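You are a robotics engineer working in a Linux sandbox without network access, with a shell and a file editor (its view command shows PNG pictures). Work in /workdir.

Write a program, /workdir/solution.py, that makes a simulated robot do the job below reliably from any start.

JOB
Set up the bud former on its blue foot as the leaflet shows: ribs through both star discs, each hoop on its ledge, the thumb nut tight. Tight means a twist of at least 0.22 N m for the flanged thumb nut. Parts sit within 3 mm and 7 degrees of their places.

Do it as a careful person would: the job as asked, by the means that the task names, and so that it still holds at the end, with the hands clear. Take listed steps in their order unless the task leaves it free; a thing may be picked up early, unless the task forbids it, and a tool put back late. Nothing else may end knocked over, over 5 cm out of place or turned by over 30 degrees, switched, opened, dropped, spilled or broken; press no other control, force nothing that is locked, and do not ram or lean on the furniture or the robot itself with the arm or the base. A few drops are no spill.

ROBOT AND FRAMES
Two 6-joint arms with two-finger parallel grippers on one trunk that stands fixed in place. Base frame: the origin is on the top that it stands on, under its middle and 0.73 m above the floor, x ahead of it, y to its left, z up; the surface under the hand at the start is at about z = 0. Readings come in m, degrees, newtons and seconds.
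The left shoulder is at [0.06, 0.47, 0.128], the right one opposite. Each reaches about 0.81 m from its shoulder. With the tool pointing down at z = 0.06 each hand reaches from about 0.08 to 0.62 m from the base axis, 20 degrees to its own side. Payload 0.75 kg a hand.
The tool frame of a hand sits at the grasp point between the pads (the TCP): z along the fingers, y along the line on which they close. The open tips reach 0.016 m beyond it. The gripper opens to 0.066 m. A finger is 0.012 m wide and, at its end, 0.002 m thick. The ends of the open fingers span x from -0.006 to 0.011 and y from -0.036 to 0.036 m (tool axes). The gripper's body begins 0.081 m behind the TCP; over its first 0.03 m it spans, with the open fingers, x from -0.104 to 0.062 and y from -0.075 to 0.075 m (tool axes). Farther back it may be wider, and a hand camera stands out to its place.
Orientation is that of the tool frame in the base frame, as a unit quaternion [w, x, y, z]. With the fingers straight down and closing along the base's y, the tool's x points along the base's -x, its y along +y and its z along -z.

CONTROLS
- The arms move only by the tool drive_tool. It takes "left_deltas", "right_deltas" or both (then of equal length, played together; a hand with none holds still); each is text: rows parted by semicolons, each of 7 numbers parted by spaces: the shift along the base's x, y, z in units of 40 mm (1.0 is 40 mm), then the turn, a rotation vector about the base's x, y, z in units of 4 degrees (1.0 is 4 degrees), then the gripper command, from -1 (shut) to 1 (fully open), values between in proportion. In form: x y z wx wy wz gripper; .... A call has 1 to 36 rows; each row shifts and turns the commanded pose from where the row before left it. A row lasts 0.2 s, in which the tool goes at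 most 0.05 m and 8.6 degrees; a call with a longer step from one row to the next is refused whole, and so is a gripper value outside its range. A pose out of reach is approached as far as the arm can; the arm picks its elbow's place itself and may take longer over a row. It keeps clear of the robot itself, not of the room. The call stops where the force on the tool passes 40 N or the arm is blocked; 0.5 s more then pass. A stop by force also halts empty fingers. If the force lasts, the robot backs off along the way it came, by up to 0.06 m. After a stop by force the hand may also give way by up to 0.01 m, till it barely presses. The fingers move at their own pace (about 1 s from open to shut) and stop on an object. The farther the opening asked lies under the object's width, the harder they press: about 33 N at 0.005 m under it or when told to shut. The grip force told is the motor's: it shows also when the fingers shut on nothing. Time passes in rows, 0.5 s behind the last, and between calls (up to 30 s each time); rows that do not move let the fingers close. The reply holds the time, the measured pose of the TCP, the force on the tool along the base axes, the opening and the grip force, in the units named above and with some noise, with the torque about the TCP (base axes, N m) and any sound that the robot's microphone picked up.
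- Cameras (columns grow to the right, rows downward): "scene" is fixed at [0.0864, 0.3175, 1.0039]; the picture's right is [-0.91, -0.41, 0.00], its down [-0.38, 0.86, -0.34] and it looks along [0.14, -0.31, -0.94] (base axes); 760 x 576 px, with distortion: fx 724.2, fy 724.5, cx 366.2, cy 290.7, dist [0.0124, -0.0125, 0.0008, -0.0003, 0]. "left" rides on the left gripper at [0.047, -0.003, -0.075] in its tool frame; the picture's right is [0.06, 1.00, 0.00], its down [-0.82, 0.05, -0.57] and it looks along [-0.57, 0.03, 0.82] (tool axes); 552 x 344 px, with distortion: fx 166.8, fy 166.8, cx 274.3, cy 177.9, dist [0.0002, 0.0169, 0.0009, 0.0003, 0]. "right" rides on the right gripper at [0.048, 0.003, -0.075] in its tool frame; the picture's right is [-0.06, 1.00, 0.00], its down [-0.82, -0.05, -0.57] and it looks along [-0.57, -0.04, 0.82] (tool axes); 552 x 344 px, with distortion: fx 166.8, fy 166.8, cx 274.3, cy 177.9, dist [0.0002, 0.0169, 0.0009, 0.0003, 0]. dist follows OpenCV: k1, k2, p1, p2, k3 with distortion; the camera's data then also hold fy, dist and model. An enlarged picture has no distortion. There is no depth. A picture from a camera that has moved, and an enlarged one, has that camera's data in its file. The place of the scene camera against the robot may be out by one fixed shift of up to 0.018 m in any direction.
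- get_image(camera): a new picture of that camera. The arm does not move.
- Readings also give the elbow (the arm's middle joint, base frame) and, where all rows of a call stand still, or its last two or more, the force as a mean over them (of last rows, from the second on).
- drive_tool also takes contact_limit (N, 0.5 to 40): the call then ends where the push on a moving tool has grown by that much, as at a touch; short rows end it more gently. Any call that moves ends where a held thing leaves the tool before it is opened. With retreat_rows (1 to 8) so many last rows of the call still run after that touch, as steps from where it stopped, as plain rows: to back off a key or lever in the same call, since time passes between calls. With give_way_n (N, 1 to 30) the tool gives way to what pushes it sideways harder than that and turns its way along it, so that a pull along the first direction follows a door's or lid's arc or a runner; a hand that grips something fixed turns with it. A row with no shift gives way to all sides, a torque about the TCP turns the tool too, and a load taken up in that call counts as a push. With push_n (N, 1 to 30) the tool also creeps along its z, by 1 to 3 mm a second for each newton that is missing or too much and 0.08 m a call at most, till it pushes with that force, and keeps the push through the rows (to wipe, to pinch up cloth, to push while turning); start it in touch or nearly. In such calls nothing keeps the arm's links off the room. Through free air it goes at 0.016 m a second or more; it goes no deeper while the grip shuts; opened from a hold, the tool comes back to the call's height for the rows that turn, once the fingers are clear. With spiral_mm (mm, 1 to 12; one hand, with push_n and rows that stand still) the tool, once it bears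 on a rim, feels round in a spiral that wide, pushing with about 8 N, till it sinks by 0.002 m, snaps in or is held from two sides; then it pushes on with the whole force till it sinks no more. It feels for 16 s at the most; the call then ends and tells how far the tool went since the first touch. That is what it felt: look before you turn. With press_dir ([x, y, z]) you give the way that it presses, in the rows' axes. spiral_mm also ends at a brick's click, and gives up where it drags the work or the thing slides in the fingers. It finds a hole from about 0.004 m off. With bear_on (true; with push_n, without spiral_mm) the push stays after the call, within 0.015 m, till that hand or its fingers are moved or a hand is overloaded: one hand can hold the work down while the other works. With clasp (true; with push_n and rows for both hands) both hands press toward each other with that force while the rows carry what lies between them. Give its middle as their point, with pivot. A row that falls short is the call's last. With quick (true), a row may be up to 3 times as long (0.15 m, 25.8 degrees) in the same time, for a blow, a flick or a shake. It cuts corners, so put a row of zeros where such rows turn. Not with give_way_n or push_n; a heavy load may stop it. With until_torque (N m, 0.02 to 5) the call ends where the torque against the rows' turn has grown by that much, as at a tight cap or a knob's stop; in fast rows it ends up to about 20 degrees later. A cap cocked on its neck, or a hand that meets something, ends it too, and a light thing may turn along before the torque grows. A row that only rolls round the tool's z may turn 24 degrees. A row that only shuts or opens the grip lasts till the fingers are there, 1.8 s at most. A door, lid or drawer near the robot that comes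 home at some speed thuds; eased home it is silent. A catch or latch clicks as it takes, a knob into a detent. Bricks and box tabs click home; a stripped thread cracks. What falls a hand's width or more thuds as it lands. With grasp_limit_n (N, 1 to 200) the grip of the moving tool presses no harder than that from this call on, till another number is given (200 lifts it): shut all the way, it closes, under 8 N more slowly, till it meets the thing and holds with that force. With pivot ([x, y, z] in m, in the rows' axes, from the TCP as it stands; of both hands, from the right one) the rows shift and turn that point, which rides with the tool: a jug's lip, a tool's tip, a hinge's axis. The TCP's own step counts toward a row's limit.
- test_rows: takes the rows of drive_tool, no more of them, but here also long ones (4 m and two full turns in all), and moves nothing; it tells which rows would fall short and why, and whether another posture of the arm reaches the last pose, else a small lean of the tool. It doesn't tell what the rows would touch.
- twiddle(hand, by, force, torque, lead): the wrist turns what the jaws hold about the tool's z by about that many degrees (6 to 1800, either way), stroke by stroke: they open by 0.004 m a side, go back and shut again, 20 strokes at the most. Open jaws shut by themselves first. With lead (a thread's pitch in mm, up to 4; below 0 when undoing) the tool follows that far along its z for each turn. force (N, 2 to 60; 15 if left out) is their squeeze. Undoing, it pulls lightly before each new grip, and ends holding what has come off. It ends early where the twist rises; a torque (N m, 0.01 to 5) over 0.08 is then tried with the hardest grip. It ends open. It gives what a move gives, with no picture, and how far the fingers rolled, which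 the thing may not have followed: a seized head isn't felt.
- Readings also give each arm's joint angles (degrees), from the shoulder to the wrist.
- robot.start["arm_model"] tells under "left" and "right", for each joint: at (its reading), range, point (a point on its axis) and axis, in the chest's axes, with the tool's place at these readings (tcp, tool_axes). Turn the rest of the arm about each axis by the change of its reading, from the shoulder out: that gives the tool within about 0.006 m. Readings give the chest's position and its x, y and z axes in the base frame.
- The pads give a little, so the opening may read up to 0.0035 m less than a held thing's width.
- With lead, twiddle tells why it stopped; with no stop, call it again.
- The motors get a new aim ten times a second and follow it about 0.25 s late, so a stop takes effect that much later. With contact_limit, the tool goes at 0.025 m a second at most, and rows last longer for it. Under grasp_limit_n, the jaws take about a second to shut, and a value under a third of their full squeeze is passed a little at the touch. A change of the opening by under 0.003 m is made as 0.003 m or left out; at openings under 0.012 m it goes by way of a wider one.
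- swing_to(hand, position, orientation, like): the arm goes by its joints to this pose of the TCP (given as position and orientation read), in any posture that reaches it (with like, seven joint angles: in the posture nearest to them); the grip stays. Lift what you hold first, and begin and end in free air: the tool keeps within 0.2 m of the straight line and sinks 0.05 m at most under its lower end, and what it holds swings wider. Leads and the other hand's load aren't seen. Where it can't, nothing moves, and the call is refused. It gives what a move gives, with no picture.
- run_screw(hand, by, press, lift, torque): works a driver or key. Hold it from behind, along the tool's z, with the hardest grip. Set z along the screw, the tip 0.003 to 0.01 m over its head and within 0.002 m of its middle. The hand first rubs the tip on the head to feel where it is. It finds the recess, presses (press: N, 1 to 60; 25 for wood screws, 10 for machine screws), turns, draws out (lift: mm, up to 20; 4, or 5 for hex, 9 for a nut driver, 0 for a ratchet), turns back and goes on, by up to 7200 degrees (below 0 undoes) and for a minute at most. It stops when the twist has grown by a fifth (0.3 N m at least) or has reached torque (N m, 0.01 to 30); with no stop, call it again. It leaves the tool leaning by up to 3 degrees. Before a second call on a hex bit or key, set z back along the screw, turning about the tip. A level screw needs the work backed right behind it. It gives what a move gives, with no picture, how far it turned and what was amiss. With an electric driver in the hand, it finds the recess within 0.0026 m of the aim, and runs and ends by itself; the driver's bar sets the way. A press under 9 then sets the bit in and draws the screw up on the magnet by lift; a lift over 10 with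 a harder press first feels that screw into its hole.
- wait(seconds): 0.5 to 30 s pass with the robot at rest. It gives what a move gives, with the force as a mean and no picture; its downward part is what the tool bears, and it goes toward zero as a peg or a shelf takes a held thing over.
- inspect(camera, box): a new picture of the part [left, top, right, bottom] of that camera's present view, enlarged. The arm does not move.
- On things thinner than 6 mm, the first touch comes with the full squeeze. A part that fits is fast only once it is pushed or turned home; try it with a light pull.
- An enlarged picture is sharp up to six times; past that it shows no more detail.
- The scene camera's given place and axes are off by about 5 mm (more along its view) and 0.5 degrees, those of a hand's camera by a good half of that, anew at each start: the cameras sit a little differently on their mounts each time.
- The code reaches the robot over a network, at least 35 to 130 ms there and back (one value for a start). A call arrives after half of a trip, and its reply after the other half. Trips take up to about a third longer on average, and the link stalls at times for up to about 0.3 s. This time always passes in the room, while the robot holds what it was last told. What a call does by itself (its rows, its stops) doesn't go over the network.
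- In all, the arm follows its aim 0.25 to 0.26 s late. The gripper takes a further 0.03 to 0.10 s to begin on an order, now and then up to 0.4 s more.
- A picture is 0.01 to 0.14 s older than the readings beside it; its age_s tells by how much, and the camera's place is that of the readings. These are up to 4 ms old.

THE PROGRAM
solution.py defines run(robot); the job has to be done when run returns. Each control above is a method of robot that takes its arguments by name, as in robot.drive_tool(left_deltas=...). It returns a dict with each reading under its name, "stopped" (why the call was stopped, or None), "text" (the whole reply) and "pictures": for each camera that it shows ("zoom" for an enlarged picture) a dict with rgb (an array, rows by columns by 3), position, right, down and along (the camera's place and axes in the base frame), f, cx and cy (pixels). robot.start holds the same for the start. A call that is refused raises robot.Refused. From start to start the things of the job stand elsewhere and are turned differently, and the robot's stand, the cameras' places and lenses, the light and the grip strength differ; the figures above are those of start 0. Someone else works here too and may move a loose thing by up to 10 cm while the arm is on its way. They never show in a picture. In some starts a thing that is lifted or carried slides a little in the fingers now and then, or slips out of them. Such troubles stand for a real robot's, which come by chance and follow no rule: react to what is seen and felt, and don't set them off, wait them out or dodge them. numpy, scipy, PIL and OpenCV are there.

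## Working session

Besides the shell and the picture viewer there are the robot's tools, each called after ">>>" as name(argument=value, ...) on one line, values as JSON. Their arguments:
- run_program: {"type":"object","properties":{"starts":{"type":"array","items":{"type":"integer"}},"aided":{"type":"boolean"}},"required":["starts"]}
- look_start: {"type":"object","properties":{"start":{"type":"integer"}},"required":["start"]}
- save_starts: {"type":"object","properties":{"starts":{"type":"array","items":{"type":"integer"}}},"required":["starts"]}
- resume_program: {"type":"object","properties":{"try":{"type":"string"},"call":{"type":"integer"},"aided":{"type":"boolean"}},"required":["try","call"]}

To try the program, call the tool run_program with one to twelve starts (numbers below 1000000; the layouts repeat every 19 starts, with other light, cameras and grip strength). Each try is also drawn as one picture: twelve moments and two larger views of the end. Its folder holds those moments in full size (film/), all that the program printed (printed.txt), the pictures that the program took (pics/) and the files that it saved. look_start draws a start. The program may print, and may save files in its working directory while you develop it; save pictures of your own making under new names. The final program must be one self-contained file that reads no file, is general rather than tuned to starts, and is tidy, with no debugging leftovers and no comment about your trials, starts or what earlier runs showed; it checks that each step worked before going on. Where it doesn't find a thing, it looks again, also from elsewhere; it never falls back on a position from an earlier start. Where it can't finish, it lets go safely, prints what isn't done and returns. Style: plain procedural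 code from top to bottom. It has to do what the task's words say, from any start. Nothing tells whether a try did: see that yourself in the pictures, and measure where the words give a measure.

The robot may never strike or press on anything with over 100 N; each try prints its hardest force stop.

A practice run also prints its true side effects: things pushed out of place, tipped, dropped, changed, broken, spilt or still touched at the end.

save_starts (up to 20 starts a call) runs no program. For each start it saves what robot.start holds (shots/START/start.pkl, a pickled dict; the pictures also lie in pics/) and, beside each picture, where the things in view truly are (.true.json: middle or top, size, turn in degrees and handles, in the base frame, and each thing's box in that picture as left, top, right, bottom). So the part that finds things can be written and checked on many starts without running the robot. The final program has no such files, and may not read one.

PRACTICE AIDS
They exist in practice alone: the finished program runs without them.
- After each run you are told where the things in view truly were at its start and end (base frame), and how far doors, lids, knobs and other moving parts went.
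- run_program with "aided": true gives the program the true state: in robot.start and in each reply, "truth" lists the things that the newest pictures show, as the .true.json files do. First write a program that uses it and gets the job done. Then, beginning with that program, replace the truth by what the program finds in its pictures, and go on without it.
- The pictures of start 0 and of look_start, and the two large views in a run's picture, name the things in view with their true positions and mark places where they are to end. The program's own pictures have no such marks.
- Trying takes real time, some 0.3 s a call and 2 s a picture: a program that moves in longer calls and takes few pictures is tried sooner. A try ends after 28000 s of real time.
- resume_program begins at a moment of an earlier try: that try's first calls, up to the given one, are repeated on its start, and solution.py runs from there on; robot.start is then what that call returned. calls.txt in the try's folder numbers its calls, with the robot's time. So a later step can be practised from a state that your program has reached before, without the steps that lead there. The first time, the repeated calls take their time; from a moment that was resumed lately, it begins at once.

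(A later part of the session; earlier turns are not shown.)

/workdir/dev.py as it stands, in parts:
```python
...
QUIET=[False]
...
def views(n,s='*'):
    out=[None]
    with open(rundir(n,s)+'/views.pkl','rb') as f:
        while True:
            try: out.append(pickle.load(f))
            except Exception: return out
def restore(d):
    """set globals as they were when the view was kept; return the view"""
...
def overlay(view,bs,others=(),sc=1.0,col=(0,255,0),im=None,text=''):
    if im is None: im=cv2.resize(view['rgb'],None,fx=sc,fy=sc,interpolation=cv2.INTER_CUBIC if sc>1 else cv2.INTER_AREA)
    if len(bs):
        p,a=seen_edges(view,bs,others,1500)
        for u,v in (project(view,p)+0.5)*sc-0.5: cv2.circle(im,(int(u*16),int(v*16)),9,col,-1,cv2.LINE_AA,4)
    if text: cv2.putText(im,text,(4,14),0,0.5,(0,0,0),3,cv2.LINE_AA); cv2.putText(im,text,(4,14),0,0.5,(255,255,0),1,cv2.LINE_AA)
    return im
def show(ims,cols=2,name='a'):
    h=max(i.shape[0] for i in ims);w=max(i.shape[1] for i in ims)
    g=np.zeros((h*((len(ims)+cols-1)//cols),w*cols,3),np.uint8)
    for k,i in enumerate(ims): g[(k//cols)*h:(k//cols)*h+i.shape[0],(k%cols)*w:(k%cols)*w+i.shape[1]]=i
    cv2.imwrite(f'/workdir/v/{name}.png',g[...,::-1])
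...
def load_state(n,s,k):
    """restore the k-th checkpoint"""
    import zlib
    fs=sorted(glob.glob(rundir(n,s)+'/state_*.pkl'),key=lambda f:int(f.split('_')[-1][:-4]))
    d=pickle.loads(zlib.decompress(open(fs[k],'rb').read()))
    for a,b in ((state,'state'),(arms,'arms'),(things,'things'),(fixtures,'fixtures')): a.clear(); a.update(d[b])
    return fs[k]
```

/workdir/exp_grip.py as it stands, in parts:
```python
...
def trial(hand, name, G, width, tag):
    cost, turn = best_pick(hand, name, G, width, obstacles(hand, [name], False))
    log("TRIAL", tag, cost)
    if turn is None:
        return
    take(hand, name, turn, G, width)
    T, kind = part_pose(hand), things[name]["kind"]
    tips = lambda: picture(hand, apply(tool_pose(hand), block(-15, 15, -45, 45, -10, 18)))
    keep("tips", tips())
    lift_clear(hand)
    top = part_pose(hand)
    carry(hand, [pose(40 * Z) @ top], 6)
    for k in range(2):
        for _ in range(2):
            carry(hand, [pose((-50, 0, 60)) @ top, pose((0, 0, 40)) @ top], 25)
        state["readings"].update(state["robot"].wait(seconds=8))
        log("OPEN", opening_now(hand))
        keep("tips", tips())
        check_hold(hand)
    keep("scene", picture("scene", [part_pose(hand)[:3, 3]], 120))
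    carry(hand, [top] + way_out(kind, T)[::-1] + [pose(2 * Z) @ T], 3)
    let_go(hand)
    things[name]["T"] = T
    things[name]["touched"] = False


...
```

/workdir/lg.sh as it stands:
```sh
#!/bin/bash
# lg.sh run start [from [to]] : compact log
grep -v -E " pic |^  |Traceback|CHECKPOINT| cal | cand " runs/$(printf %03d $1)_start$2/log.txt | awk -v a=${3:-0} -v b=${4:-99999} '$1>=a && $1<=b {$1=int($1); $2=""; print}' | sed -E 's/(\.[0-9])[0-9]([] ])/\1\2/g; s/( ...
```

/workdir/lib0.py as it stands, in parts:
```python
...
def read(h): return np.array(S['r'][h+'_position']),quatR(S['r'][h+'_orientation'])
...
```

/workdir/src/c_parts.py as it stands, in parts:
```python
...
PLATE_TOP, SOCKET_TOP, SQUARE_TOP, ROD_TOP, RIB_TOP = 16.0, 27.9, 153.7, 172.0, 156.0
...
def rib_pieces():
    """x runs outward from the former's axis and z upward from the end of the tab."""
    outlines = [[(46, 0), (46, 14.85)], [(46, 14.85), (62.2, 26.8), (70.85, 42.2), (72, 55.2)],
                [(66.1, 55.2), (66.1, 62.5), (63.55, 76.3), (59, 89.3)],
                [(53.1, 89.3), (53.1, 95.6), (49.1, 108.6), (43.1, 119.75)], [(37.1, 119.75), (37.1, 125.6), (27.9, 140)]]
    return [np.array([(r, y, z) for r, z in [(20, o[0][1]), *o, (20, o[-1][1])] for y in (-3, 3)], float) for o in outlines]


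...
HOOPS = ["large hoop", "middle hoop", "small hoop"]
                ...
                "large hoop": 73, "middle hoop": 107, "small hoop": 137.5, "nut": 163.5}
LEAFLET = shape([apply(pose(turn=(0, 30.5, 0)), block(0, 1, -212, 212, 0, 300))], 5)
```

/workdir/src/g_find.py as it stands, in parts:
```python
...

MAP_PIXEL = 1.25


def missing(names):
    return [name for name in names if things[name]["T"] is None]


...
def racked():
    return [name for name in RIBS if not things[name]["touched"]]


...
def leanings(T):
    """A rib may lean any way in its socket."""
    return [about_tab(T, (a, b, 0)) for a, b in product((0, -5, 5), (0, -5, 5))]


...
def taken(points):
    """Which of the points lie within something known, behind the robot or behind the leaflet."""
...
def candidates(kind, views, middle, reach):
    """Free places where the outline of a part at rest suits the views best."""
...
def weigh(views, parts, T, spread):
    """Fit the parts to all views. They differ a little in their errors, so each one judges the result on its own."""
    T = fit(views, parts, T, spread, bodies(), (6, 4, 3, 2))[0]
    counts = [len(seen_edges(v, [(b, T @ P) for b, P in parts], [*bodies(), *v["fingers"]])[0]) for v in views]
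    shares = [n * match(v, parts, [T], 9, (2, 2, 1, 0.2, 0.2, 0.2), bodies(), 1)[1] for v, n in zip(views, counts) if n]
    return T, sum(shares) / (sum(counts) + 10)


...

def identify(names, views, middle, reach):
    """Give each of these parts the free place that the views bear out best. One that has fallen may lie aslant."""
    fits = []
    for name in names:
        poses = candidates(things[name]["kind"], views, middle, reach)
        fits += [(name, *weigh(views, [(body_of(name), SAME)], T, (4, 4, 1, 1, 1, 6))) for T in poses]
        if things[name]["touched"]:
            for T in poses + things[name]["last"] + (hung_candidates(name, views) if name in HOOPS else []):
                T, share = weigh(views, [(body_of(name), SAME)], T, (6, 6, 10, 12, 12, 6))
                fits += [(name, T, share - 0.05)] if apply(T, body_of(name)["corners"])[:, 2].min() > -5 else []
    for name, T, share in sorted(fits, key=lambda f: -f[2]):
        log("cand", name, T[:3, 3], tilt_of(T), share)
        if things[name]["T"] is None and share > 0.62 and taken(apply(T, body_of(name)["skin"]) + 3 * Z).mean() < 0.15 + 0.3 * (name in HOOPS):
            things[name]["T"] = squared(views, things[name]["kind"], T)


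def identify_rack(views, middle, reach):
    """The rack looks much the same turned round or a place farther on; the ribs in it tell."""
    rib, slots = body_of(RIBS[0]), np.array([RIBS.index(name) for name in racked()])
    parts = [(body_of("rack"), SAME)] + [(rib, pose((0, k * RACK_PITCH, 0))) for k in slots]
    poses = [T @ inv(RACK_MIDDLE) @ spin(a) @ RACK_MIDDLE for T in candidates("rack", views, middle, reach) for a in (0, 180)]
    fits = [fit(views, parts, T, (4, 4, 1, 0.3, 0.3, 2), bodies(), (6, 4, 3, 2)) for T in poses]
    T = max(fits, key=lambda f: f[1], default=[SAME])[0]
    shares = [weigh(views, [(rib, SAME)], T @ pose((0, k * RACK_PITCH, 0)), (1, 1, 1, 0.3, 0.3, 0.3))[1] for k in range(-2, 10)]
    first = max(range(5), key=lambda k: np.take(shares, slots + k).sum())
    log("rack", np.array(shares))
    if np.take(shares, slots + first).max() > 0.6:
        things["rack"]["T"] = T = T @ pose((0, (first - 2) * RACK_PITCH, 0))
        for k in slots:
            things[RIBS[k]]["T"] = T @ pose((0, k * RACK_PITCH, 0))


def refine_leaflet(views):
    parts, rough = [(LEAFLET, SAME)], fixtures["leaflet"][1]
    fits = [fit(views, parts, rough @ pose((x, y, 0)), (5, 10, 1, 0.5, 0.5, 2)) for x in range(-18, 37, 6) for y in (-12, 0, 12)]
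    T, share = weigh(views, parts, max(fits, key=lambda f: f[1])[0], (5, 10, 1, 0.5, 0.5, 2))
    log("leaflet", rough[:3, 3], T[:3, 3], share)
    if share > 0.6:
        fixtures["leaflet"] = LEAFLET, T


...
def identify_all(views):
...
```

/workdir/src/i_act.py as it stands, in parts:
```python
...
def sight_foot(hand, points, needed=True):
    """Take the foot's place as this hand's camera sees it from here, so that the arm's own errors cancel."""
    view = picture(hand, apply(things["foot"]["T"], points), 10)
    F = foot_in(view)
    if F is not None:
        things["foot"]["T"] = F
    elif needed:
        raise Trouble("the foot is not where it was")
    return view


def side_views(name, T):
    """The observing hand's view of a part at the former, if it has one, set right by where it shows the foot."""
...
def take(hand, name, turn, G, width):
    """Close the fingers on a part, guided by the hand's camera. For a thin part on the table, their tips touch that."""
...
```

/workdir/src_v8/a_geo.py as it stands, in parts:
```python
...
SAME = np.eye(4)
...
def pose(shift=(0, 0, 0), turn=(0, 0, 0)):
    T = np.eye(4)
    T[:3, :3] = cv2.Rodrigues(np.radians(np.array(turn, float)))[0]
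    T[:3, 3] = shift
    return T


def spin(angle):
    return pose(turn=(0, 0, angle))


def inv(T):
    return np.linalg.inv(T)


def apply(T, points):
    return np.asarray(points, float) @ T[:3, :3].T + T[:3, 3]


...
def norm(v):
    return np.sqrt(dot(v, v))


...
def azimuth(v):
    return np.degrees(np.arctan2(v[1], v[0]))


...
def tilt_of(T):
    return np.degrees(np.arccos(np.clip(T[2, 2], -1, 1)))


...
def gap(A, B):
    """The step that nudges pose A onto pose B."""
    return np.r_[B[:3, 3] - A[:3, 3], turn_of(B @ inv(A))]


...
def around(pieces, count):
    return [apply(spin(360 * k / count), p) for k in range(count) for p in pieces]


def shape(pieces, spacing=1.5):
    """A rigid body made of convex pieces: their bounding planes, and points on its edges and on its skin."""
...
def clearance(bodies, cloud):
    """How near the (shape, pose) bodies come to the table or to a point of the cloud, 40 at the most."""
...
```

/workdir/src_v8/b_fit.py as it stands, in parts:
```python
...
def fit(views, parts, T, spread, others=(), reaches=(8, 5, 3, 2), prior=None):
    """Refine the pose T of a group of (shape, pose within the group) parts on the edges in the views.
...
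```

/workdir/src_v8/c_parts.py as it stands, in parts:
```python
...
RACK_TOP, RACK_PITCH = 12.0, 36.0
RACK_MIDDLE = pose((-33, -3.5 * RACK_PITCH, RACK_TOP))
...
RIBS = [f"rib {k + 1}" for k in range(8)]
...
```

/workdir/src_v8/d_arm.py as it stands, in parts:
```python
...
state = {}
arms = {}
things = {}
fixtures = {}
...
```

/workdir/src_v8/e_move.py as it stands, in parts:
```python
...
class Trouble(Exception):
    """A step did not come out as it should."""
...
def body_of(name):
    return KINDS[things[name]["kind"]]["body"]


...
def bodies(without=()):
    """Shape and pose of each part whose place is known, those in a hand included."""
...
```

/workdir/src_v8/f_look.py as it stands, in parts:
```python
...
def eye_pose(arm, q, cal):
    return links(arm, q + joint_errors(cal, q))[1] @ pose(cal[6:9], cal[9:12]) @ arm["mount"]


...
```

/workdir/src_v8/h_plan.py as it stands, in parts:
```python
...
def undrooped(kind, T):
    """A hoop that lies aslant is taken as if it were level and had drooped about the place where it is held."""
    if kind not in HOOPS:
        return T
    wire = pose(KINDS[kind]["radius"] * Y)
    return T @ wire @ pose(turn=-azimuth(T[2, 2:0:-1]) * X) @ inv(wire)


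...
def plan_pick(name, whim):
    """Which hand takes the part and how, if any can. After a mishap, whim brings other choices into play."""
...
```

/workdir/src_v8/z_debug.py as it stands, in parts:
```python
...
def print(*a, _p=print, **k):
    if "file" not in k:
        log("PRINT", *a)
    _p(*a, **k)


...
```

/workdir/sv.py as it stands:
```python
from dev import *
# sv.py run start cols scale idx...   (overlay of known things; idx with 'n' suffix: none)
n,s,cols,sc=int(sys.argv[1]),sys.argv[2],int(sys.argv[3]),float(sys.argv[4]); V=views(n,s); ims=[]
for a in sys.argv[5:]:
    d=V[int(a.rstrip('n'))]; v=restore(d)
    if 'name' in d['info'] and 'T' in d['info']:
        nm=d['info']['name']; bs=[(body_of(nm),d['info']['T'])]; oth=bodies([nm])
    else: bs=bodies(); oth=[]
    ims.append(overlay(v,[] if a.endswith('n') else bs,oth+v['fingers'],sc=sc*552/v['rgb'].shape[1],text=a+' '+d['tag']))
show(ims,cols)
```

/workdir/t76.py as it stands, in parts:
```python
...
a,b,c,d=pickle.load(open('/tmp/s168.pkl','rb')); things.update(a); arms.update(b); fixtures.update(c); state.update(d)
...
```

```bash
cd /workdir && cat > t88.py <<'EOF'
from dev import *
# identification of dropped parts: run, start, time, part, truth middle
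CASES=[(33,'171',1165,'middle hoop',(332,-25,118)),(33,'160',1582,'small hoop',(240,-164,20)),(33,'160',1481,'small hoop',(240,-164,20)),(33,'157',1378,'large hoop',(220,-120,37)),
(33,'157',317,'wide disc',None),(33,'158',0,'narrow disc',None),(33,'158',1200,'middle hoop',None),(33,'163',400,'long sleeve',(465,18,12)),(33,'167',930,'rib 2',(183,104,19)),(33,'160',879,'rib 3',None),(33,'169',300,'narrow disc',None),
(30,'152',1200,'large hoop',(326,-14,98)),(30,'154',1100,'large hoop',(330,-5,106)),(30,'168',200,'narrow disc',None),(30,'161',1000,'large hoop',None),(30,'153',200,'wide disc',None)]
sel=[int(a) for a in sys.argv[2:]] or range(len(CASES)); ims=[]
for k in sel:
    r,s,t,n,tr=CASES[k]
    load_state(r,s,0); V=views(r,s); ids=[i for i,d in enumerate(V) if d and d['tag']=='survey' and d['readings']['clock']>max(t,170)][:3]
    vs=[restore(V[i]) for i in ids]; things[n]['T']=None; t0=time.time()
    if not things[n]['last']: print(k,'no last'); continue
    QUIET[0]=True; C=[]
    def log(*a):
        if a[0]=='cand': C.append('%s %.0f %.2f'%(a[2].round(),a[3],a[4]))
    identify([n],vs,apply(things[n]['last'][0],body_of(n)['middle'])*(1,1,0),160)
    T=things[n]['T']; print(k,s,n,None if T is None else (apply(T,body_of(n)['middle']).round(),round(tilt_of(T))),tr,'%.0fs'%(time.time()-t0),C[:3],flush=True)
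    if T is None or sys.argv[1]=='n': continue
    p=plan_pick(n,1); print('   plan',p and (p[0],p[4],(undrooped(things[n]['kind'],T@p[2])@p[3])[:3,3]),flush=True)
EOF
python3 - <<'EOF'
p='/workdir/src/g_find.py'; s=open(p).read()
s=s.replace('''    return T, sum(shares) / (sum(counts) + 10)
''','''    return T, sum(shares) / (sum(counts) + parts[0][0]["radius"])
''')
s=s.replace('''                T, share = weigh(views, [(body_of(name), SAME)], T, (6, 6, 10, 12, 12, 6))
                fits += [(name, T, share - 0.05)] if apply(T, body_of(name)["corners"])[:, 2].min() > -5 else []
''','''                for _ in range(2):
                    T = fit(views, [(body_of(name), SAME)], T, ASLANT, bodies(), (12, 9, 6))[0]
                T, share = weigh(views, [(body_of(name), SAME)], T, ASLANT)
                fits += [(name, T, share - 0.05)] if apply(T, body_of(name)["corners"])[:, 2].min() > -5 else []
''')
s=s.replace('''        if things[name]["T"] is None and share > 0.62 and taken(apply(T, body_of(name)["skin"]) + 3 * Z).mean() < 0.15 + 0.3 * (name in HOOPS):
''','''        if things[name]["T"] is None and share > 0.6 and has_room(name, T):
''')
s=s.replace('''def identify(names''','''def has_room(name, T):
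    """Whether a part can be at T without passing through other things. A hoop cannot lie within the ribs."""
    skin = apply(T, body_of(name)["skin"])
    if name in HOOPS:
        return taken(skin + 3 * Z).mean() < 0.45 and clearance([(CAGE, things["foot"]["T"])], skin) > -9
    return taken(skin + 3 * Z).mean() < 0.15


def identify(names''')
s=s.replace('''MAP_PIXEL = 1.25
''','''MAP_PIXEL = 1.25
ASLANT = (6, 6, 10, 12, 12, 6)
''')
open(p,'w').write(s)
p='/workdir/src/c_parts.py'; s=open(p).read()
s=s.replace('''LEAFLET = shape(''','''CAGE = shape([np.vstack(around(rib_pieces(), 8)) + PLATE_TOP * Z], 20)
LEAFLET = shape(''')
open(p,'w').write(s)
EOF
(python3 t88.py p 0 1 2 3 4 5 6 7 > t88a.txt 2>&1 &); python3 t88.py p 8 9 10 11 12 13 14 15; sleep 45; cat t88a.txt
```

```text
8 167 rib 2 None (183, 104, 19) 2s []
9 160 rib 3 (array([243.,   5.,  14.]), 100) None 2s []
   plan ('left', 51.5, array([234.15, -15.15,  31.64]))
10 169 narrow disc (array([492.,  24.,   4.]), 1) None 3s []
   plan ('left', np.float64(58.04930054324241), array([476.37,  35.19,  19.75]))
11 152 large hoop (array([332., -14.,  99.]), 37) (326, -14, 98) 14s []
   plan ('right', 4, array([282.62, -51.55, 141.88]))
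12 154 large hoop (array([329.,  -3., 106.]), 50) (330, -5, 106) 19s []
   plan ('left', 4, array([273.19, -20.81, 155.31]))
13 168 narrow disc (array([432.,  19.,  20.]), 27) None 3s []
   plan None
14 161 large hoop (array([ 216., -221.,   30.]), 0) None 6s []
   plan ('right', 4, array([ 242.84, -154.54,   37.06]))
15 153 wide disc (array([371.,  77.,  11.]), 10) None 4s []
   plan ('left', np.float64(54.39370088025665), array([381.05, 117.68,  24.14]))
0 171 middle hoop (array([338., -28., 119.]), 23) (332, -25, 118) 26s []
   plan ('right', 4, array([338.75, -86.41, 136.36]))
1 160 small hoop (array([ 244., -168.,   18.]), 19) (240, -164, 20) 32s []
   plan ('right', 4, array([ 225.12, -130.22,   35.74]))
2 160 small hoop (array([ 245., -165.,   19.]), 26) (240, -164, 20) 25s []
   plan ('right', 4, array([ 235.69, -202.43,   44.38]))
```

```bash
cd /workdir && sleep 30; cat t88a.txt | tail -n +7; ./lg.sh 33 163 380 512 | grep -v -E "land|foot 0" | head; grep " cand " runs/033_start163/log.txt | awk '$1>400' | awk '{k=$1; if(c[k]++<2) print}' | cut -c1-100 | head -14;  grep " cand " runs/033_start167/log.txt | awk '$1>930' | awk '{k=$1; if(c[k]++<2) print}' | cut -c1-100 | head -6
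```

```text
3 157 large hoop (array([ 221., -122.,   35.]), 30) (220, -120, 37) 17s []
   plan ('right', 4, array([219.38, -54.77,  67.35]))
4 157 wide disc (array([342., 181.,  11.]), 11) None 4s []
   plan ('left', np.float64(54.39370088025665), array([341.33, 216.62,  19.1 ]))
5 158 narrow disc (array([458.,  25.,   4.]), 0) None 3s []
   plan ('right', np.float64(58.04930054324241), array([443.69,  11.85,  19.38]))
511 PLAN long sleeve inf None
511 DRAG long sleeve right [460.4 19.6 39.8] [460.4 -10.3 39.8]
 440.9  566 cand long sleeve [503.05  97.19  12.05] 90.15 0.48
 440.9  566 cand long sleeve [ 403.63 -235.85   12.04] 90.01 0.45
 511.9  638 cand long sleeve [486.25  24.83  13.59] 89.64 0.83
 511.9  638 cand long sleeve [486.02  24.74  14.47] 90.07 0.79
 584.9  726 cand long sleeve [487.36  25.    11.84] 90.77 0.8
 584.9  726 cand long sleeve [335.93  17.31  -0.1 ] 0.24 0.49
 665.9  811 cand long sleeve [488.31  28.25  13.24] 90.25 0.8
 665.9  811 cand long sleeve [336.95  19.07   0.07] 0.31 0.48
 742.0  906 cand long sleeve [488.12  23.94  15.05] 91.55 0.79
 742.0  906 cand long sleeve [ 337.51 -125.36    0.15] 0.4 0.49
 821.4 1002 cand long sleeve [488.64  23.52  21.92] 98.88 0.71
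 821.4 1002 cand long sleeve [506.09 115.12  11.93] 90.09 0.5
 872.0 1060 cand long sleeve [488.3   23.01  21.05] 100.84 0.74
 872.0 1060 cand long sleeve [368.47 125.89   0.01] 0.16 0.49
 965.0 1443 cand rib 2 [422.44 120.62   3.26] 89.75 0.53
 965.0 1443 cand rib 2 [353.43 124.74   3.24] 89.77 0.49
1022.8 1510 cand rib 2 [ 283.2  -228.73    2.91] 90.07 0.67
1022.8 1510 cand rib 2 [ 158.52 -186.88    2.68] 90.45 0.63
```

```bash
cd /workdir && python3 - <<'EOF'
p='/workdir/src/g_find.py'; s=open(p).read()
old=s[s.index('def identify_rack('):s.index('def refine_leaflet')]
new='''def in_socket(views, T):
    """How well the views show a rib in the socket at T, and how it stands there."""
    tried = []
    for P in leanings(T):
        tried.append((weigh(views, [(body_of(RIBS[0]), SAME)], P, (1, 1, 1, 0.7, 0.7, 0.3))[1], P))
        if tried[0][0] > 0.6:
            break
    return max(tried, key=cheapness)


def identify_rack(views, middle, reach):
    """The rack looks much the same turned round or a place farther on; the ribs in it tell. A lost one may have fallen out."""
    slots = np.array([RIBS.index(name) for name in racked()])
    parts = [(body_of("rack"), SAME)] + [(body_of(RIBS[0]), pose(k * RACK_PITCH * Y)) for k in slots]
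    poses = [T @ inv(RACK_MIDDLE) @ spin(a) @ RACK_MIDDLE for T in candidates("rack", views, middle, reach) for a in (0, 180)]
    fits = [fit(views, parts, T, (4, 4, 1, 0.3, 0.3, 2), bodies(), (6, 4, 3, 2)) for T in poses]
    T = max(fits, key=lambda f: f[1], default=[SAME])[0]
    shares, stands = zip(*[in_socket(views, T @ pose(k * RACK_PITCH * Y)) for k in range(-2, 10)])
    first = max(range(5), key=lambda k: np.take(shares, slots + k).sum())
    log("rack", np.array(shares), first, T[:3, 3], azimuth(T[:3, 1]))
    if np.take(shares, slots + first).max() > 0.6:
        things["rack"]["T"] = T @ pose((first - 2) * RACK_PITCH * Y)
        for k in slots:
            gone = shares[k + first] < 0.5 and things[RIBS[k]]["last"]
            things[RIBS[k]].update(dict(touched=True) if gone else dict(T=stands[k + first]))


'''
s=s.replace(old,new)
open(p,'w').write(s)
EOF
cat > t89.py <<'EOF'
from dev import *
for arg in sys.argv[1:]:
    r,s,t=arg.split(':'); load_state(int(r),s,0); V=views(int(r),s); t=float(t)
    ids=[i for i,d in enumerate(V) if d and d['tag']=='survey' and d['readings']['clock']<=t+.2][-12:]
    vs=[]
    for i in ids:
        v=restore(V[i])
        if t<170:
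            load_state(int(r),s,0); v['T']=eye_pose(arms[v['camera']],v['q'],arms[v['camera']]['cal'])
        vs.append(v)
    if t<170:
        for n in things:
            if n!='foot': things[n]['T']=None
    for n in ['rack',*racked()]: things[n]['T']=None
    t0=time.time(); identify_rack(vs,np.array([290.,100,0]),420)
    print(arg,'%.0fs'%(time.time()-t0),[(n[-1],things[n]['touched'],None if things[n]['T'] is None else round(tilt_of(things[n]['T']))) for n in RIBS if things[n]['seat'] is None],flush=True)
    if things['rack']['T'] is not None and t>170: show([overlay(v,[(body_of(n),things[n]['T']) for n in ['rack',*racked()]],v['fingers'],sc=.8) for v in vs[:6]],3,'r'+s)
EOF
grep " rack \[" runs/033_start166/log.txt | cut -c1-100; (python3 t89.py 33:169:701.5 33:169:1084.2 33:169:1293.9 > t89a.txt 2>&1 &); python3 t89.py 33:169:160 29:143:165 33:169:779.6; sleep 20; cat t89a.txt
```

```text
 156.2  174 rack [0.22 0.27 0.7  0.76 0.68 0.73 0.74 0.71 0.73 0.73 0.24 0.31]
 707.7  962 rack [0.19 0.26 0.36 0.43 0.39 0.37 0.29 0.53 0.32 0.26 0.15 0.2 ]
 786.9 1050 rack [0.19 0.13 0.2  0.32 0.32 0.26 0.25 0.28 0.32 0.26 0.15 0.2 ]
 914.4 1202 rack [0.2  0.22 0.26 0.3  0.36 0.33 0.36 0.38 0.37 0.43 0.23 0.22]
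 992.1 1293 rack [0.09 0.12 0.19 0.34 0.21 0.25 0.18 0.21 0.34 0.25 0.2  0.18]
1188.8 1540 rack [0.15 0.23 0.37 0.45 0.39 0.39 0.33 0.52 0.31 0.27 0.17 0.13]
1265.6 1626 rack [0.08 0.11 0.2  0.35 0.22 0.23 0.27 0.22 0.34 0.24 0.18 0.16]
1465.5 1865 rack [0.19 0.3  0.39 0.4  0.43 0.36 0.36 0.51 0.29 0.28 0.14 0.18]
1543.4 1958 rack [0.14 0.19 0.3  0.31 0.23 0.31 0.28 0.2  0.27 0.18 0.12 0.13]
rack [0.26 0.27 0.75 0.73 0.74 0.67 0.74 0.68 0.74 0.69 0.25 0.42] 2 [189.75 172.87  12.58] 1.61
33:169:160 8s [('1', False, 0), ('2', False, 0), ('3', False, 0), ('4', False, 0), ('5', False, 0), ('6', False, 0), ('7', False, 0), ('8', False, 0)]
rack [0.19 0.29 0.66 0.57 0.56 0.64 0.69 0.66 0.66 0.54 0.36 0.36] 2 [279.67 205.46  12.39] -1.96
29:143:165 9s [('1', False, 0), ('2', False, 0), ('3', False, 0), ('4', False, 0), ('5', False, 0), ('6', False, 0), ('7', False, 0), ('8', False, 0)]
rack [0.22 0.3  0.27 0.3  0.33 0.39 0.4  0.34 0.39 0.37 0.28 0.25] 3 [429.43 135.31  12.05] -146.02
33:169:779.6 16s [('1', False, None), ('2', False, None), ('3', False, None), ('4', False, None), ('5', False, None), ('6', False, None), ('7', False, None)]
rack [0.28 0.26 0.31 0.35 0.4  0.39 0.41 0.38 0.4  0.36 0.3  0.33] 3 [182.83  49.46  12.14] 33.87
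33:169:701.5 19s [('1', False, None), ('2', False, None), ('3', False, None), ('4', False, None), ('5', False, None), ('6', False, None), ('7', False, None)]
rack [0.23 0.34 0.34 0.3  0.69 0.62 0.66 0.69 0.67 0.35 0.28 0.31] 3 [150.91  16.36  11.26] 44.38
33:169:1084.2 15s [('1', True, None), ('2', False, 7), ('3', False, 7), ('4', False, 7), ('5', False, 0), ('6', False, 7), ('7', True, None)]
rack [0.25 0.23 0.32 0.31 0.71 0.62 0.65 0.67 0.34 0.33 0.25 0.26] 3 [149.95  14.4   12.33] 44.8
33:169:1293.9 14s [('1', True, None), ('2', False, 7), ('3', False, 7), ('4', False, 7), ('5', False, 0), ('7', True, None)]
```

```bash
cd /workdir && cat > t90.py <<'EOF'
from dev import *
for arg in sys.argv[1:]:
    r,s=arg.split(':'); load_state(int(r),s,0); V=views(int(r),s); t=state['readings']['clock']
    was={n:things[n]['T'] for n in things}
    ids=[i for i,d in enumerate(V) if d and d['tag']=='survey' and d['readings']['clock']<=t+.2][:12]
    vs=[restore(V[i]) for i in ids]
    load_state(int(r),s,0)
    for v in vs: v['T']=eye_pose(arms[v['camera']],v['q'],arms[v['camera']]['cal'])
    for n in things:
        if n!='foot': things[n]['T']=None
    fixtures.pop('board',None); fixtures.pop('rails',None)
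    C=[];R=[]
    def log(*a):
        if a[0]=='cand': C.append((a[1],a[2],a[4]))
        if a[0]=='rack': R.append(a[1])
    t0=time.time(); identify_all(vs); out=[]
    for n in was:
        if n in RIBS or n in('foot','rack'): continue
        good=[c[2] for c in C if c[0]==n and norm(c[1]-was[n][:3,3])<6]; bad=[c[2] for c in C if c[0]==n and norm(c[1]-was[n][:3,3])>=6]
        ok=things[n]['T'] is not None and norm(apply(things[n]['T'],body_of(n)['middle'])-apply(was[n],body_of(n)['middle']))<4
        out.append('%s%.2f/%.2f'%('' if ok else '!!',max(good,default=0),max(bad,default=0)))
    print(arg,'%.0fs'%(time.time()-t0),*out,'rack',None if missing(['rack']) else norm(gap(things['rack']['T'],was['rack'])).round(1),'%.2f..%.2f'%(R[0][2:10].min(),R[0][2:10].max()),flush=True)
EOF
(python3 t90.py 33:157 33:158 33:160 33:163 33:166 33:167 33:169 33:171 30:152 30:153 > t90a.txt 2>&1 &); python3 t90.py 30:154 30:155 30:156 30:161 30:168 30:170 29:140 29:143 29:149 29:151; sleep 10; cat t90a.txt
```

```text
rack [0.29 0.42 0.66 0.77 0.73 0.65 0.7  0.71 0.74 0.73 0.27 0.25] 2 [126.72 180.87  12.3 ] -1.31
cand middle hoop [ 441.26 -230.13   29.55] 0.31 0.88
cand narrow disc [478.98 253.06  24.55] 0.17 0.87
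square narrow disc [2.74 1.96]
cand wide disc [274.47 245.72  24.8 ] 0.26 0.87
square wide disc [2.73 1.82]
cand small hoop [ 283.52 -220.93   29.98] 0.27 0.82
cand large hoop [ 283.23 -221.3    30.28] 0.25 0.81
cand small hoop [ 287.11 -221.18    2.01] 0.26 0.59
cand wide disc [478.99 253.11  24.41] 0.11 0.54
cand narrow disc [274.44 245.97  24.61] 0.13 0.53
cand wide disc [472.72 252.71  24.12] 0.14 0.53
cand middle hoop [ 300.25 -207.99    2.19] 0.21 0.5
cand large hoop [ 287.36 -224.26    2.15] 0.07 0.5
cand wide disc [275.41 248.86   0.15] 0.03 0.49
cand middle hoop [ 451.86 -231.05    2.11] 0.26 0.48
cand middle hoop [ 291.22 -206.11   29.91] 0.12 0.47
cand large hoop [319.76 -39.15  30.13] 0.36 0.47
cand narrow disc [488.91 255.19   0.15] 0.19 0.46
cand wide disc [318.4  -31.62  23.89] 0.28 0.44
cand small hoop [273.2  245.02  29.87] 0.54 0.44
cand middle hoop [ 281.91 -204.91   29.93] 0.02 0.42
cand middle hoop [ 290.98 -235.21   29.62] 0.34 0.41
cand narrow disc [316.   -32.03  23.61] 0.08 0.4
cand wide disc [276.36 236.85   0.13] 0.08 0.39
cand wide disc [286.64 247.14   0.12] 0.09 0.39
cand middle hoop [ 284.26 -237.52    2.03] 0.09 0.37
cand small hoop [ 428.87 -241.08   30.  ] 0.12 0.37
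cand narrow disc [283.31 247.42  -0.09] 0.07 0.35
cand narrow disc [275.25 249.03  -0.15] 0.09 0.34
cand large hoop [ 459.25 -220.19    1.81] 0.32 0.32
cand small hoop [ 442.51 -247.      2.  ] 0.03 0.31
cand large hoop [ 358.05 -313.37    1.9 ] 0.04 0.31
cand small hoop [477.43 244.89  30.22] 0.14 0.31
cand narrow disc [276.4  236.83   0.11] 0.1 0.3
cand small hoop [337.73 249.06   1.82] 0.03 0.29
cand small hoop [464.29 -35.67   2.12] 0.03 0.27
cand middle hoop [ 471.81 -146.74    1.97] 0.12 0.26
cand large hoop [ 357.02 -140.9    29.98] 0.05 0.25
cand wide disc [ 392.58 -203.49   -0.01] 0.03 0.24
cand large hoop [ 447.25 -214.76   29.99] 0.12 0.24
cand narrow disc [ 332.47 -165.21   23.96] 0.06 0.24
cand large hoop [ 461.29 -141.94    2.03] 0.08 0.23
cand long sleeve [450.95  49.     0.2 ] 0.14 0.92
cand nut [453.21 -45.33   0.28] 0.25 0.9
cand short sleeve [228.29 332.94  -0.24] 0.03 0.9
cand nut [466.32 -41.28  -0.1 ] 0.07 0.88
cand short sleeve [450.91  49.01   0.42] 0.42 0.83
cand short sleeve [457.6   60.93   0.9 ] 0.32 0.65
cand long sleeve [228.5  333.3   -0.23] 1.19 0.59
cand nut [454.01 -44.52  19.88] 179.82 0.57
cand nut [445.93 -50.81  19.77] 179.52 0.55
cand nut [ 231.93 -217.85   23.51] 126.79 0.5
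cand nut [ 336.4  -224.47   23.66] 126.68 0.43
cand short sleeve [233.56 319.87  12.  ] 89.85 0.41
cand nut [ 404.85 -228.3    23.78] 126.59 0.41
cand long sleeve [231.   193.12  11.22] 90.3 0.38
cand long sleeve [218.47 194.83  11.55] 90.34 0.34
cand short sleeve [231.44 350.24  -0.03] 0.1 0.32
cand nut [ 270.43 -265.52   20.08] 179.97 0.32
cand short sleeve [352.35 179.29  11.55] 90.24 0.32
cand long sleeve [443.06  32.19  11.94] 90.1 0.31
cand long sleeve [231.87 353.59   0.03] 0.98 0.3
cand nut [446.68 -57.97  23.93] 126.42 0.29
cand nut [ 294.44 -267.05   20.18] 179.98 0.29
cand short sleeve [438.54  47.49  12.14] 89.86 0.29
cand short sleeve [ 60.14 -34.01  12.29] 89.81 0.28
cand nut [229.94 332.44  -0.08] 0.04 0.27
cand nut [242.83 338.93   0.01] 0.07 0.26
cand long sleeve [ 527.93 -117.22   -0.22] 0.27 0.23
cand long sleeve [325.14 489.41  11.77] 90.07 0.23
rack [0.41 0.27 0.78 0.8  0.59 0.77 0.75 0.75 0.7  0.68 0.3  0.26] 2 [176.58 143.22  11.32] 3.91
cand wide disc [247.16 281.95  23.1 ] 0.25 0.85
square wide disc [2.71 1.81]
cand middle hoop [ 423.9  -210.55   29.33] 0.98 0.85
cand narrow disc [451.97 292.31  23.99] 0.24 0.84
square narrow disc [3.55 2.2 ]
cand large hoop [ 265.84 -221.3    29.61] 0.27 0.83
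cand small hoop [ 265.94 -221.32   29.54] 0.15 0.81
cand middle hoop [ 434.65 -208.18    2.27] 0.44 0.58
cand small hoop [ 270.7  -221.72    2.21] 0.21 0.58
cand wide disc [252.8  281.36   0.07] 0.17 0.56
cand small hoop [ 267.6  -213.55    2.  ] 0.03 0.55
cand narrow disc [247.14 281.83  23.44] 0.14 0.53
cand large hoop [ 270.22 -224.85    2.23] 0.15 0.51
cand wide disc [452.01 292.23  23.92] 0.06 0.51
cand narrow disc [459.07 297.32   0.09] 0.07 0.48
cand wide disc [247.92 276.61   0.17] 0.11 0.47
cand narrow disc [317.88 -32.55  23.77] 0.07 0.47
cand narrow disc [247.48 272.79  23.86] 0.07 0.47
cand large hoop [322.09 -43.6   30.49] 0.93 0.47
cand small hoop [ 434.11 -195.47   30.01] 0.09 0.46
cand middle hoop [ 272.46 -206.2    29.93] 0.09 0.45
cand narrow disc [252.89 281.27   0.06] 0.15 0.44
cand middle hoop [ 260.21 -206.52   29.81] 0.19 0.43
cand middle hoop [ 276.93 -239.58    2.14] 0.2 0.43
cand middle hoop [ 272.3  -236.57   29.78] 0.19 0.42
cand small hoop [246.9  282.35  30.53] 0.29 0.42
cand middle hoop [ 264.55 -237.96    2.12] 0.08 0.41
cand middle hoop [ 257.19 -232.69    2.08] 0.02 0.4
cand narrow disc [456.76 287.24   0.11] 0.05 0.4
cand small hoop [ 425.62 -225.71    2.19] 0.1 0.37
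cand narrow disc [247.91 276.68   0.2 ] 0.08 0.36
cand wide disc [ 195.24 -254.15    0.  ] 0.04 0.35
cand large hoop [ 424.08 -225.1    30.1 ] 0.2 0.33
cand wide disc [ 509.5  -115.66   24.05] 0.05 0.29
cand large hoop [ 437.77 -168.43   30.09] 0.22 0.29
cand large hoop [ 435.45 -195.42    1.96] 0.12 0.28
cand wide disc [290.32 327.54  23.92] 0.09 0.25
cand wide disc [293.13 324.65  -0.05] 0.06 0.25
cand small hoop [304.66 287.33  29.83] 0.11 0.24
cand small hoop [129.9  253.95   1.96] 0.06 0.24
cand large hoop [ 452.12 -168.25    2.05] 0.04 0.24
cand large hoop [ 221.1  -128.24    2.02] 0.01 0.2
cand short sleeve [102.45  89.14   0.14] 0.5 0.95
cand long sleeve [480.92  56.76  -0.66] 0.18 0.9
cand nut [123.59 267.08   0.66] 0.16 0.82
cand short sleeve [488.21  47.75  -0.24] 0.19 0.72
cand nut [124.19 267.55  19.75] 179.96 0.72
cand long sleeve [102.51  89.19   0.16] 0.21 0.71
cand short sleeve [279.5  121.98  11.96] 90.01 0.69
cand short sleeve [244.35 116.92  12.3 ] 89.92 0.63
cand short sleeve [315.68 125.19  12.11] 89.84 0.61
cand short sleeve [352.39 127.16  12.76] 89.93 0.6
cand nut [123.76 266.88  23.83] 126.7 0.51
cand long sleeve [439.43 113.51  11.28] 90.41 0.48
cand nut [227.7  296.52  23.74] 126.54 0.45
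cand long sleeve [291.85 103.04  12.07] 90.28 0.42
cand nut [123.28 267.55  23.95] 126.56 0.41
cand nut [249.49 306.83  23.67] 126.44 0.37
cand nut [ 282.96 -263.61   20.09] 179.97 0.36
cand nut [ 269.35 -266.57   20.19] 179.98 0.35
cand long sleeve [468.25  52.75  12.07] 89.94 0.31
cand nut [115.85 255.77  -0.06] 0.05 0.31
cand long sleeve [468.57  70.07  12.08] 90.02 0.3
cand short sleeve [350.11   5.75   0.25] 0.12 0.29
cand nut [ 98.49 105.85  -0.  ] 0.03 0.27
cand nut [ 490.25 -268.34    0.01] 0.18 0.24
cand short sleeve [ 334.7  -316.1     0.03] 0.2 0.23
cand nut [117.03  93.19  20.1 ] 179.97 0.23
cand long sleeve [448.09  27.89  -0.  ] 0.11 0.22
cand long sleeve [ 330.29 -312.99    0.  ] 0.11 0.2
Traceback (most recent call last):
  File "/workdir/t90.py", line 22, in <module>
    print(arg,'%.0fs'%(time.time()-t0),*out,'rack',None if missing(['rack']) else norm(gap(things['rack']['T'],was['rack'])).round(1),'%.2f..%.2f'%(R[0][2:10].min(),R[0][2:10].max()),flush=True)
                                                                                                                                                    ~^^^
IndexError: list index out of rangeTraceback (most recent call last):
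  File "/workdir/t90.py", line 22, in <module>
    print(arg,'%.0fs'%(time.time()-t0),*out,'rack',None if missing(['rack']) else norm(gap(things['rack']['T'],was['rack'])).round(1),'%.2f..%.2f'%(R[0][2:10].min(),R[0][2:10].max()),flush=True)
                                                                                                                                                    ~^^^
IndexError: list index out of range
```

```bash
cd /workdir && sed -i 's/^    t0=time.time(); identify_all(vs)/    sys.modules["dev"].log=log\n    t0=time.time(); identify_all(vs)/' t90.py && (python3 t90.py 33:157 33:158 33:160 33:163 33:166 33:167 33:169 33:171 30:152 30:153 > t90a.txt 2>&1 &); python3 t90.py 30:154 30:155 30:156 30:161 30:168 30:170 29:140 29:143 29:149 29:151 2>&1 | cut -c1-170; sleep 15; cut -c1-170 t90a.txt
```

```text
30:154 25s 0.90/0.83 0.92/0.59 0.87/0.54 0.87/0.53 0.81/0.50 0.88/0.50 0.82/0.59 0.90/0.88 rack 0.0 0.65..0.77
30:155 24s 0.92/0.72 0.86/0.56 0.83/0.53 0.86/0.54 0.82/0.51 0.88/0.62 0.79/0.50 0.89/0.60 rack 0.0 0.67..0.75
30:156 23s 0.87/0.77 0.88/0.64 0.86/0.56 0.86/0.56 0.83/0.45 0.87/0.55 0.87/0.54 0.89/0.43 rack 0.0 0.66..0.78
30:161 24s 0.94/0.73 0.89/0.64 0.88/0.51 0.83/0.56 0.84/0.51 0.90/0.59 0.86/0.55 0.94/0.72 rack 0.0 0.61..0.82
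30:168 23s 0.96/0.65 0.91/0.35 0.85/0.51 0.77/0.54 0.86/0.51 0.91/0.56 0.89/0.56 0.92/0.78 rack 0.0 0.61..0.79
30:170 22s 0.92/0.49 0.79/0.62 0.88/0.54 0.85/0.59 0.86/0.51 0.89/0.51 0.92/0.59 0.82/0.80 rack 0.0 0.66..0.78
29:140 23s 0.66/0.78 0.91/0.47 0.83/0.50 0.83/0.48 0.83/0.49 0.83/0.53 0.82/0.53 0.86/0.59 rack 0.0 0.64..0.73
29:143 26s 0.84/0.78 0.92/0.53 0.77/0.50 0.84/0.49 0.85/0.46 0.85/0.56 0.89/0.52 0.86/0.58 rack 0.0 0.54..0.69
29:149 26s 0.95/0.72 0.91/0.43 0.87/0.54 0.83/0.55 0.87/0.46 0.89/0.55 0.90/0.51 0.93/0.86 rack 0.0 0.61..0.79
29:151 26s 0.93/0.50 0.76/0.63 0.86/0.56 0.83/0.57 0.79/0.54 0.88/0.52 0.81/0.66 0.79/0.55 rack 0.0 0.56..0.72
33:157 25s 0.95/0.72 0.90/0.71 0.85/0.56 0.84/0.53 0.83/0.51 0.85/0.58 0.81/0.58 0.82/0.72 rack 0.0 0.59..0.80
33:158 22s 0.96/0.78 0.93/0.61 0.84/0.57 0.84/0.52 0.83/0.49 0.91/0.62 0.86/0.58 0.90/0.59 rack 0.0 0.69..0.76
33:160 23s 0.92/0.80 0.88/0.57 0.87/0.53 0.86/0.51 0.83/0.45 0.90/0.57 0.88/0.50 0.91/0.80 rack 0.0 0.69..0.76
33:163 24s 0.85/0.76 0.90/0.70 0.89/0.52 0.87/0.59 0.89/0.47 0.87/0.53 0.92/0.53 0.89/0.65 rack 0.0 0.64..0.78
33:166 23s 0.87/0.78 0.85/0.64 0.86/0.49 0.79/0.51 0.89/0.46 0.91/0.52 0.92/0.53 0.93/0.83 rack 0.0 0.61..0.71
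33:167 24s 0.93/0.79 0.71/0.64 0.84/0.49 0.85/0.50 0.82/0.51 0.82/0.53 0.80/0.52 0.86/0.65 rack 0.0 0.62..0.74
33:169 24s 0.90/0.70 0.88/0.65 0.85/0.53 0.85/0.52 0.90/0.46 0.91/0.49 0.89/0.52 0.85/0.59 rack 0.0 0.67..0.75
33:171 24s 0.96/0.86 0.81/0.59 0.88/0.55 0.85/0.53 0.77/0.45 0.83/0.56 0.78/0.56 0.88/0.52 rack 0.0 0.62..0.77
30:152 23s 0.92/0.85 0.83/0.54 0.86/0.58 0.84/0.51 0.79/0.42 0.86/0.59 0.80/0.59 0.87/0.86 rack 0.0 0.62..0.79
30:153 26s 0.94/0.62 0.85/0.56 0.87/0.50 0.83/0.51 0.90/0.46 0.91/0.53 0.93/0.51 0.92/0.74 rack 0.0 0.60..0.76
```

```bash
cd /workdir && python3 - <<'EOF'
p='/workdir/src/i_act.py'; s=open(p).read()
s=s.replace('''    elif needed:
        raise Trouble("the foot is not where it was")''','''    elif needed and not side_views("foot", things["foot"]["T"]):
        raise Trouble("the foot is not where it was")''')
open(p,'w').write(s)
EOF
./lg.sh 33 157 1105 1215 | grep -v -E "land" | head -60; grep " pic " runs/033_start157/log.txt | awk '$1>1150 && $1<1175' | cut -c1-60
```

```text
1105 racked 0.8 0.8 [0.3 -0.1 1.1 -0.1 -0.2 0.1]
1105 see rib 2 0.8 [-0.2 -1.2 -0.8 -0.4 -0.2 0.0]
1108 see rib 2 0.8 [0.5 -0.5 0.2 -0.1 -0.0 -0.4]
1112 shut 4.8 32.9 [-0.5 0.6 -0.7 0.0 0.1 -0.0] 86.23
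1115 hold 0 0.7 [-0.2 0.0 -0.0 0.4 -0.1 0.0] 4.8
1115 hold 6 0.7 [-0.2 0.0 -0.0 0.4 -0.1 0.0] 4.8
1115 PLACE rib 2 left drop 0 134.41
1123 observer -164.07
1130 foot 0.8 [0.6 0.5 0.6 -0.1 -0.2 -0.3]
1130 foot 0.7 [-1.4 0.6 -2.7 -0.0 0.1 0.5]
1130 hold 0 0.7 [1.0 -0.2 -1.2 -0.4 0.4 -0.0] 4.8
1130 hold 6 0.7 [1.0 -0.2 -1.2 -0.4 0.4 -0.0] 4.8
1139 foot 0.7 [-3.0 -0.3 -2.2 -0.1 -0.1 1.1]
1139 hold 0 0.8 [0.6 -0.2 -1.1 -0.2 0.0 0.1] 4.8
1139 entered wide disc 0.0 1 7.56
1146 foot 0.6 [-1.4 0.4 -2.1 0.0 0.1 0.4]
1146 hold 0 0.7 [-0.6 0.3 0.9 0.2 -0.1 -0.1] 4.8
1146 hold 6 0.7 [-0.6 0.3 0.9 0.2 -0.1 -0.1] 4.8
1146 entered narrow disc 0.0 1.0 6.66
1149 foot 0.5 [-1.2 0.3 -2.4 0.0 0.1 0.5]
1149 hold 0 0.7 [-0.0 -0.0 0.2 -0.0 0.0 0.1] 4.8
1149 hold 6 0.7 [-0.0 -0.0 0.2 -0.0 0.0 0.1] 4.8
1153 foot 0.7 [-2.1 -0.1 -2.5 -0.0 0.0 0.6]
1153 hold 0 0.8 [0.5 -0.0 -0.8 -0.3 0.1 1.4] 4.8
1153 hop 0 0.0 0.0 [0. 0.9 5.]
1162 foot 0.8 [0.4 -0.2 0.1 -0.0 0.0 1.1]
1162 foot 0.7 [-2.5 0.6 -2.4 -0.0 0.1 -0.]
1162 SET rib 2 0.8 [-2.9 -2.0 0.5 -0.3 0.6 -2.3]
1162 foot 0.7 [0.2 0.1 -0.1 0.0 -0.0 0.2]
1162 foot 0.7 [-2.6 0.6 -2.3 -0.0 0.2 -0.1]
1162 SET rib 2 0.8 [-3.0 -2.1 0.5 -0.4 0.6 -2.6]
1162 PRINT Mishap: the rib 2 is not in its place
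1177 refoot 0.8 [0.3 -0.6 -0.6 0.1 0.0 -0.3]
1177 PLAN rib 2 1.5 ('left', 6, 20, array([55.39, -0. , 76.3]))
1196 see rib 2 0.9 [1.0 0.7 -0.7 0.2 -0.3 1.1]
1200 see rib 2 0.8 [1.3 1.7 0.1 0.6 -0.3 1.0]
1203 shut 4.8 33.0 [0.1 0.3 0.6 0.2 -0.0 -0.1] 75.69
1209 hold 0 0.9 [-0.2 -0.0 -0.2 0.2 0.2 0.0] 4.8
1209 PLACE rib 2 left drop 0 135.1
1211 observer -167.39
1153.2 1734 pic 241 foot 0.74 foot
1153.2 1734 pic 242 sight 0.9 rib 2
1162.2 1751 pic 243 foot 0.88 foot
1162.2 1752 pic 244 foot 0.79 foot
1162.2 1752 pic 245 sight 0.92 rib 2
1162.2 1753 pic 246 foot 0.79 foot
1162.2 1754 pic 247 foot 0.73 foot
1162.2 1755 pic 248 sight 0.93 rib 2
1162.2 1757 pic 249 mishap 
```

```bash
cd /workdir && ./lg.sh 33 157 1211 1270 | grep -E "hop|SET|entered"; python3 sv.py 33 157 2 1.3 245 244 243n 246n
```

```text
1227 entered wide disc 0.0 1 7.95
1234 entered narrow disc 0.0 1.0 6.85
1241 hop 0 0.0 0.0 [0.5 -0.4 3.0]
1249 SET rib 2 0.8 [-0.0 -0.1 0.3 0.0 0.1 -0.0]
```

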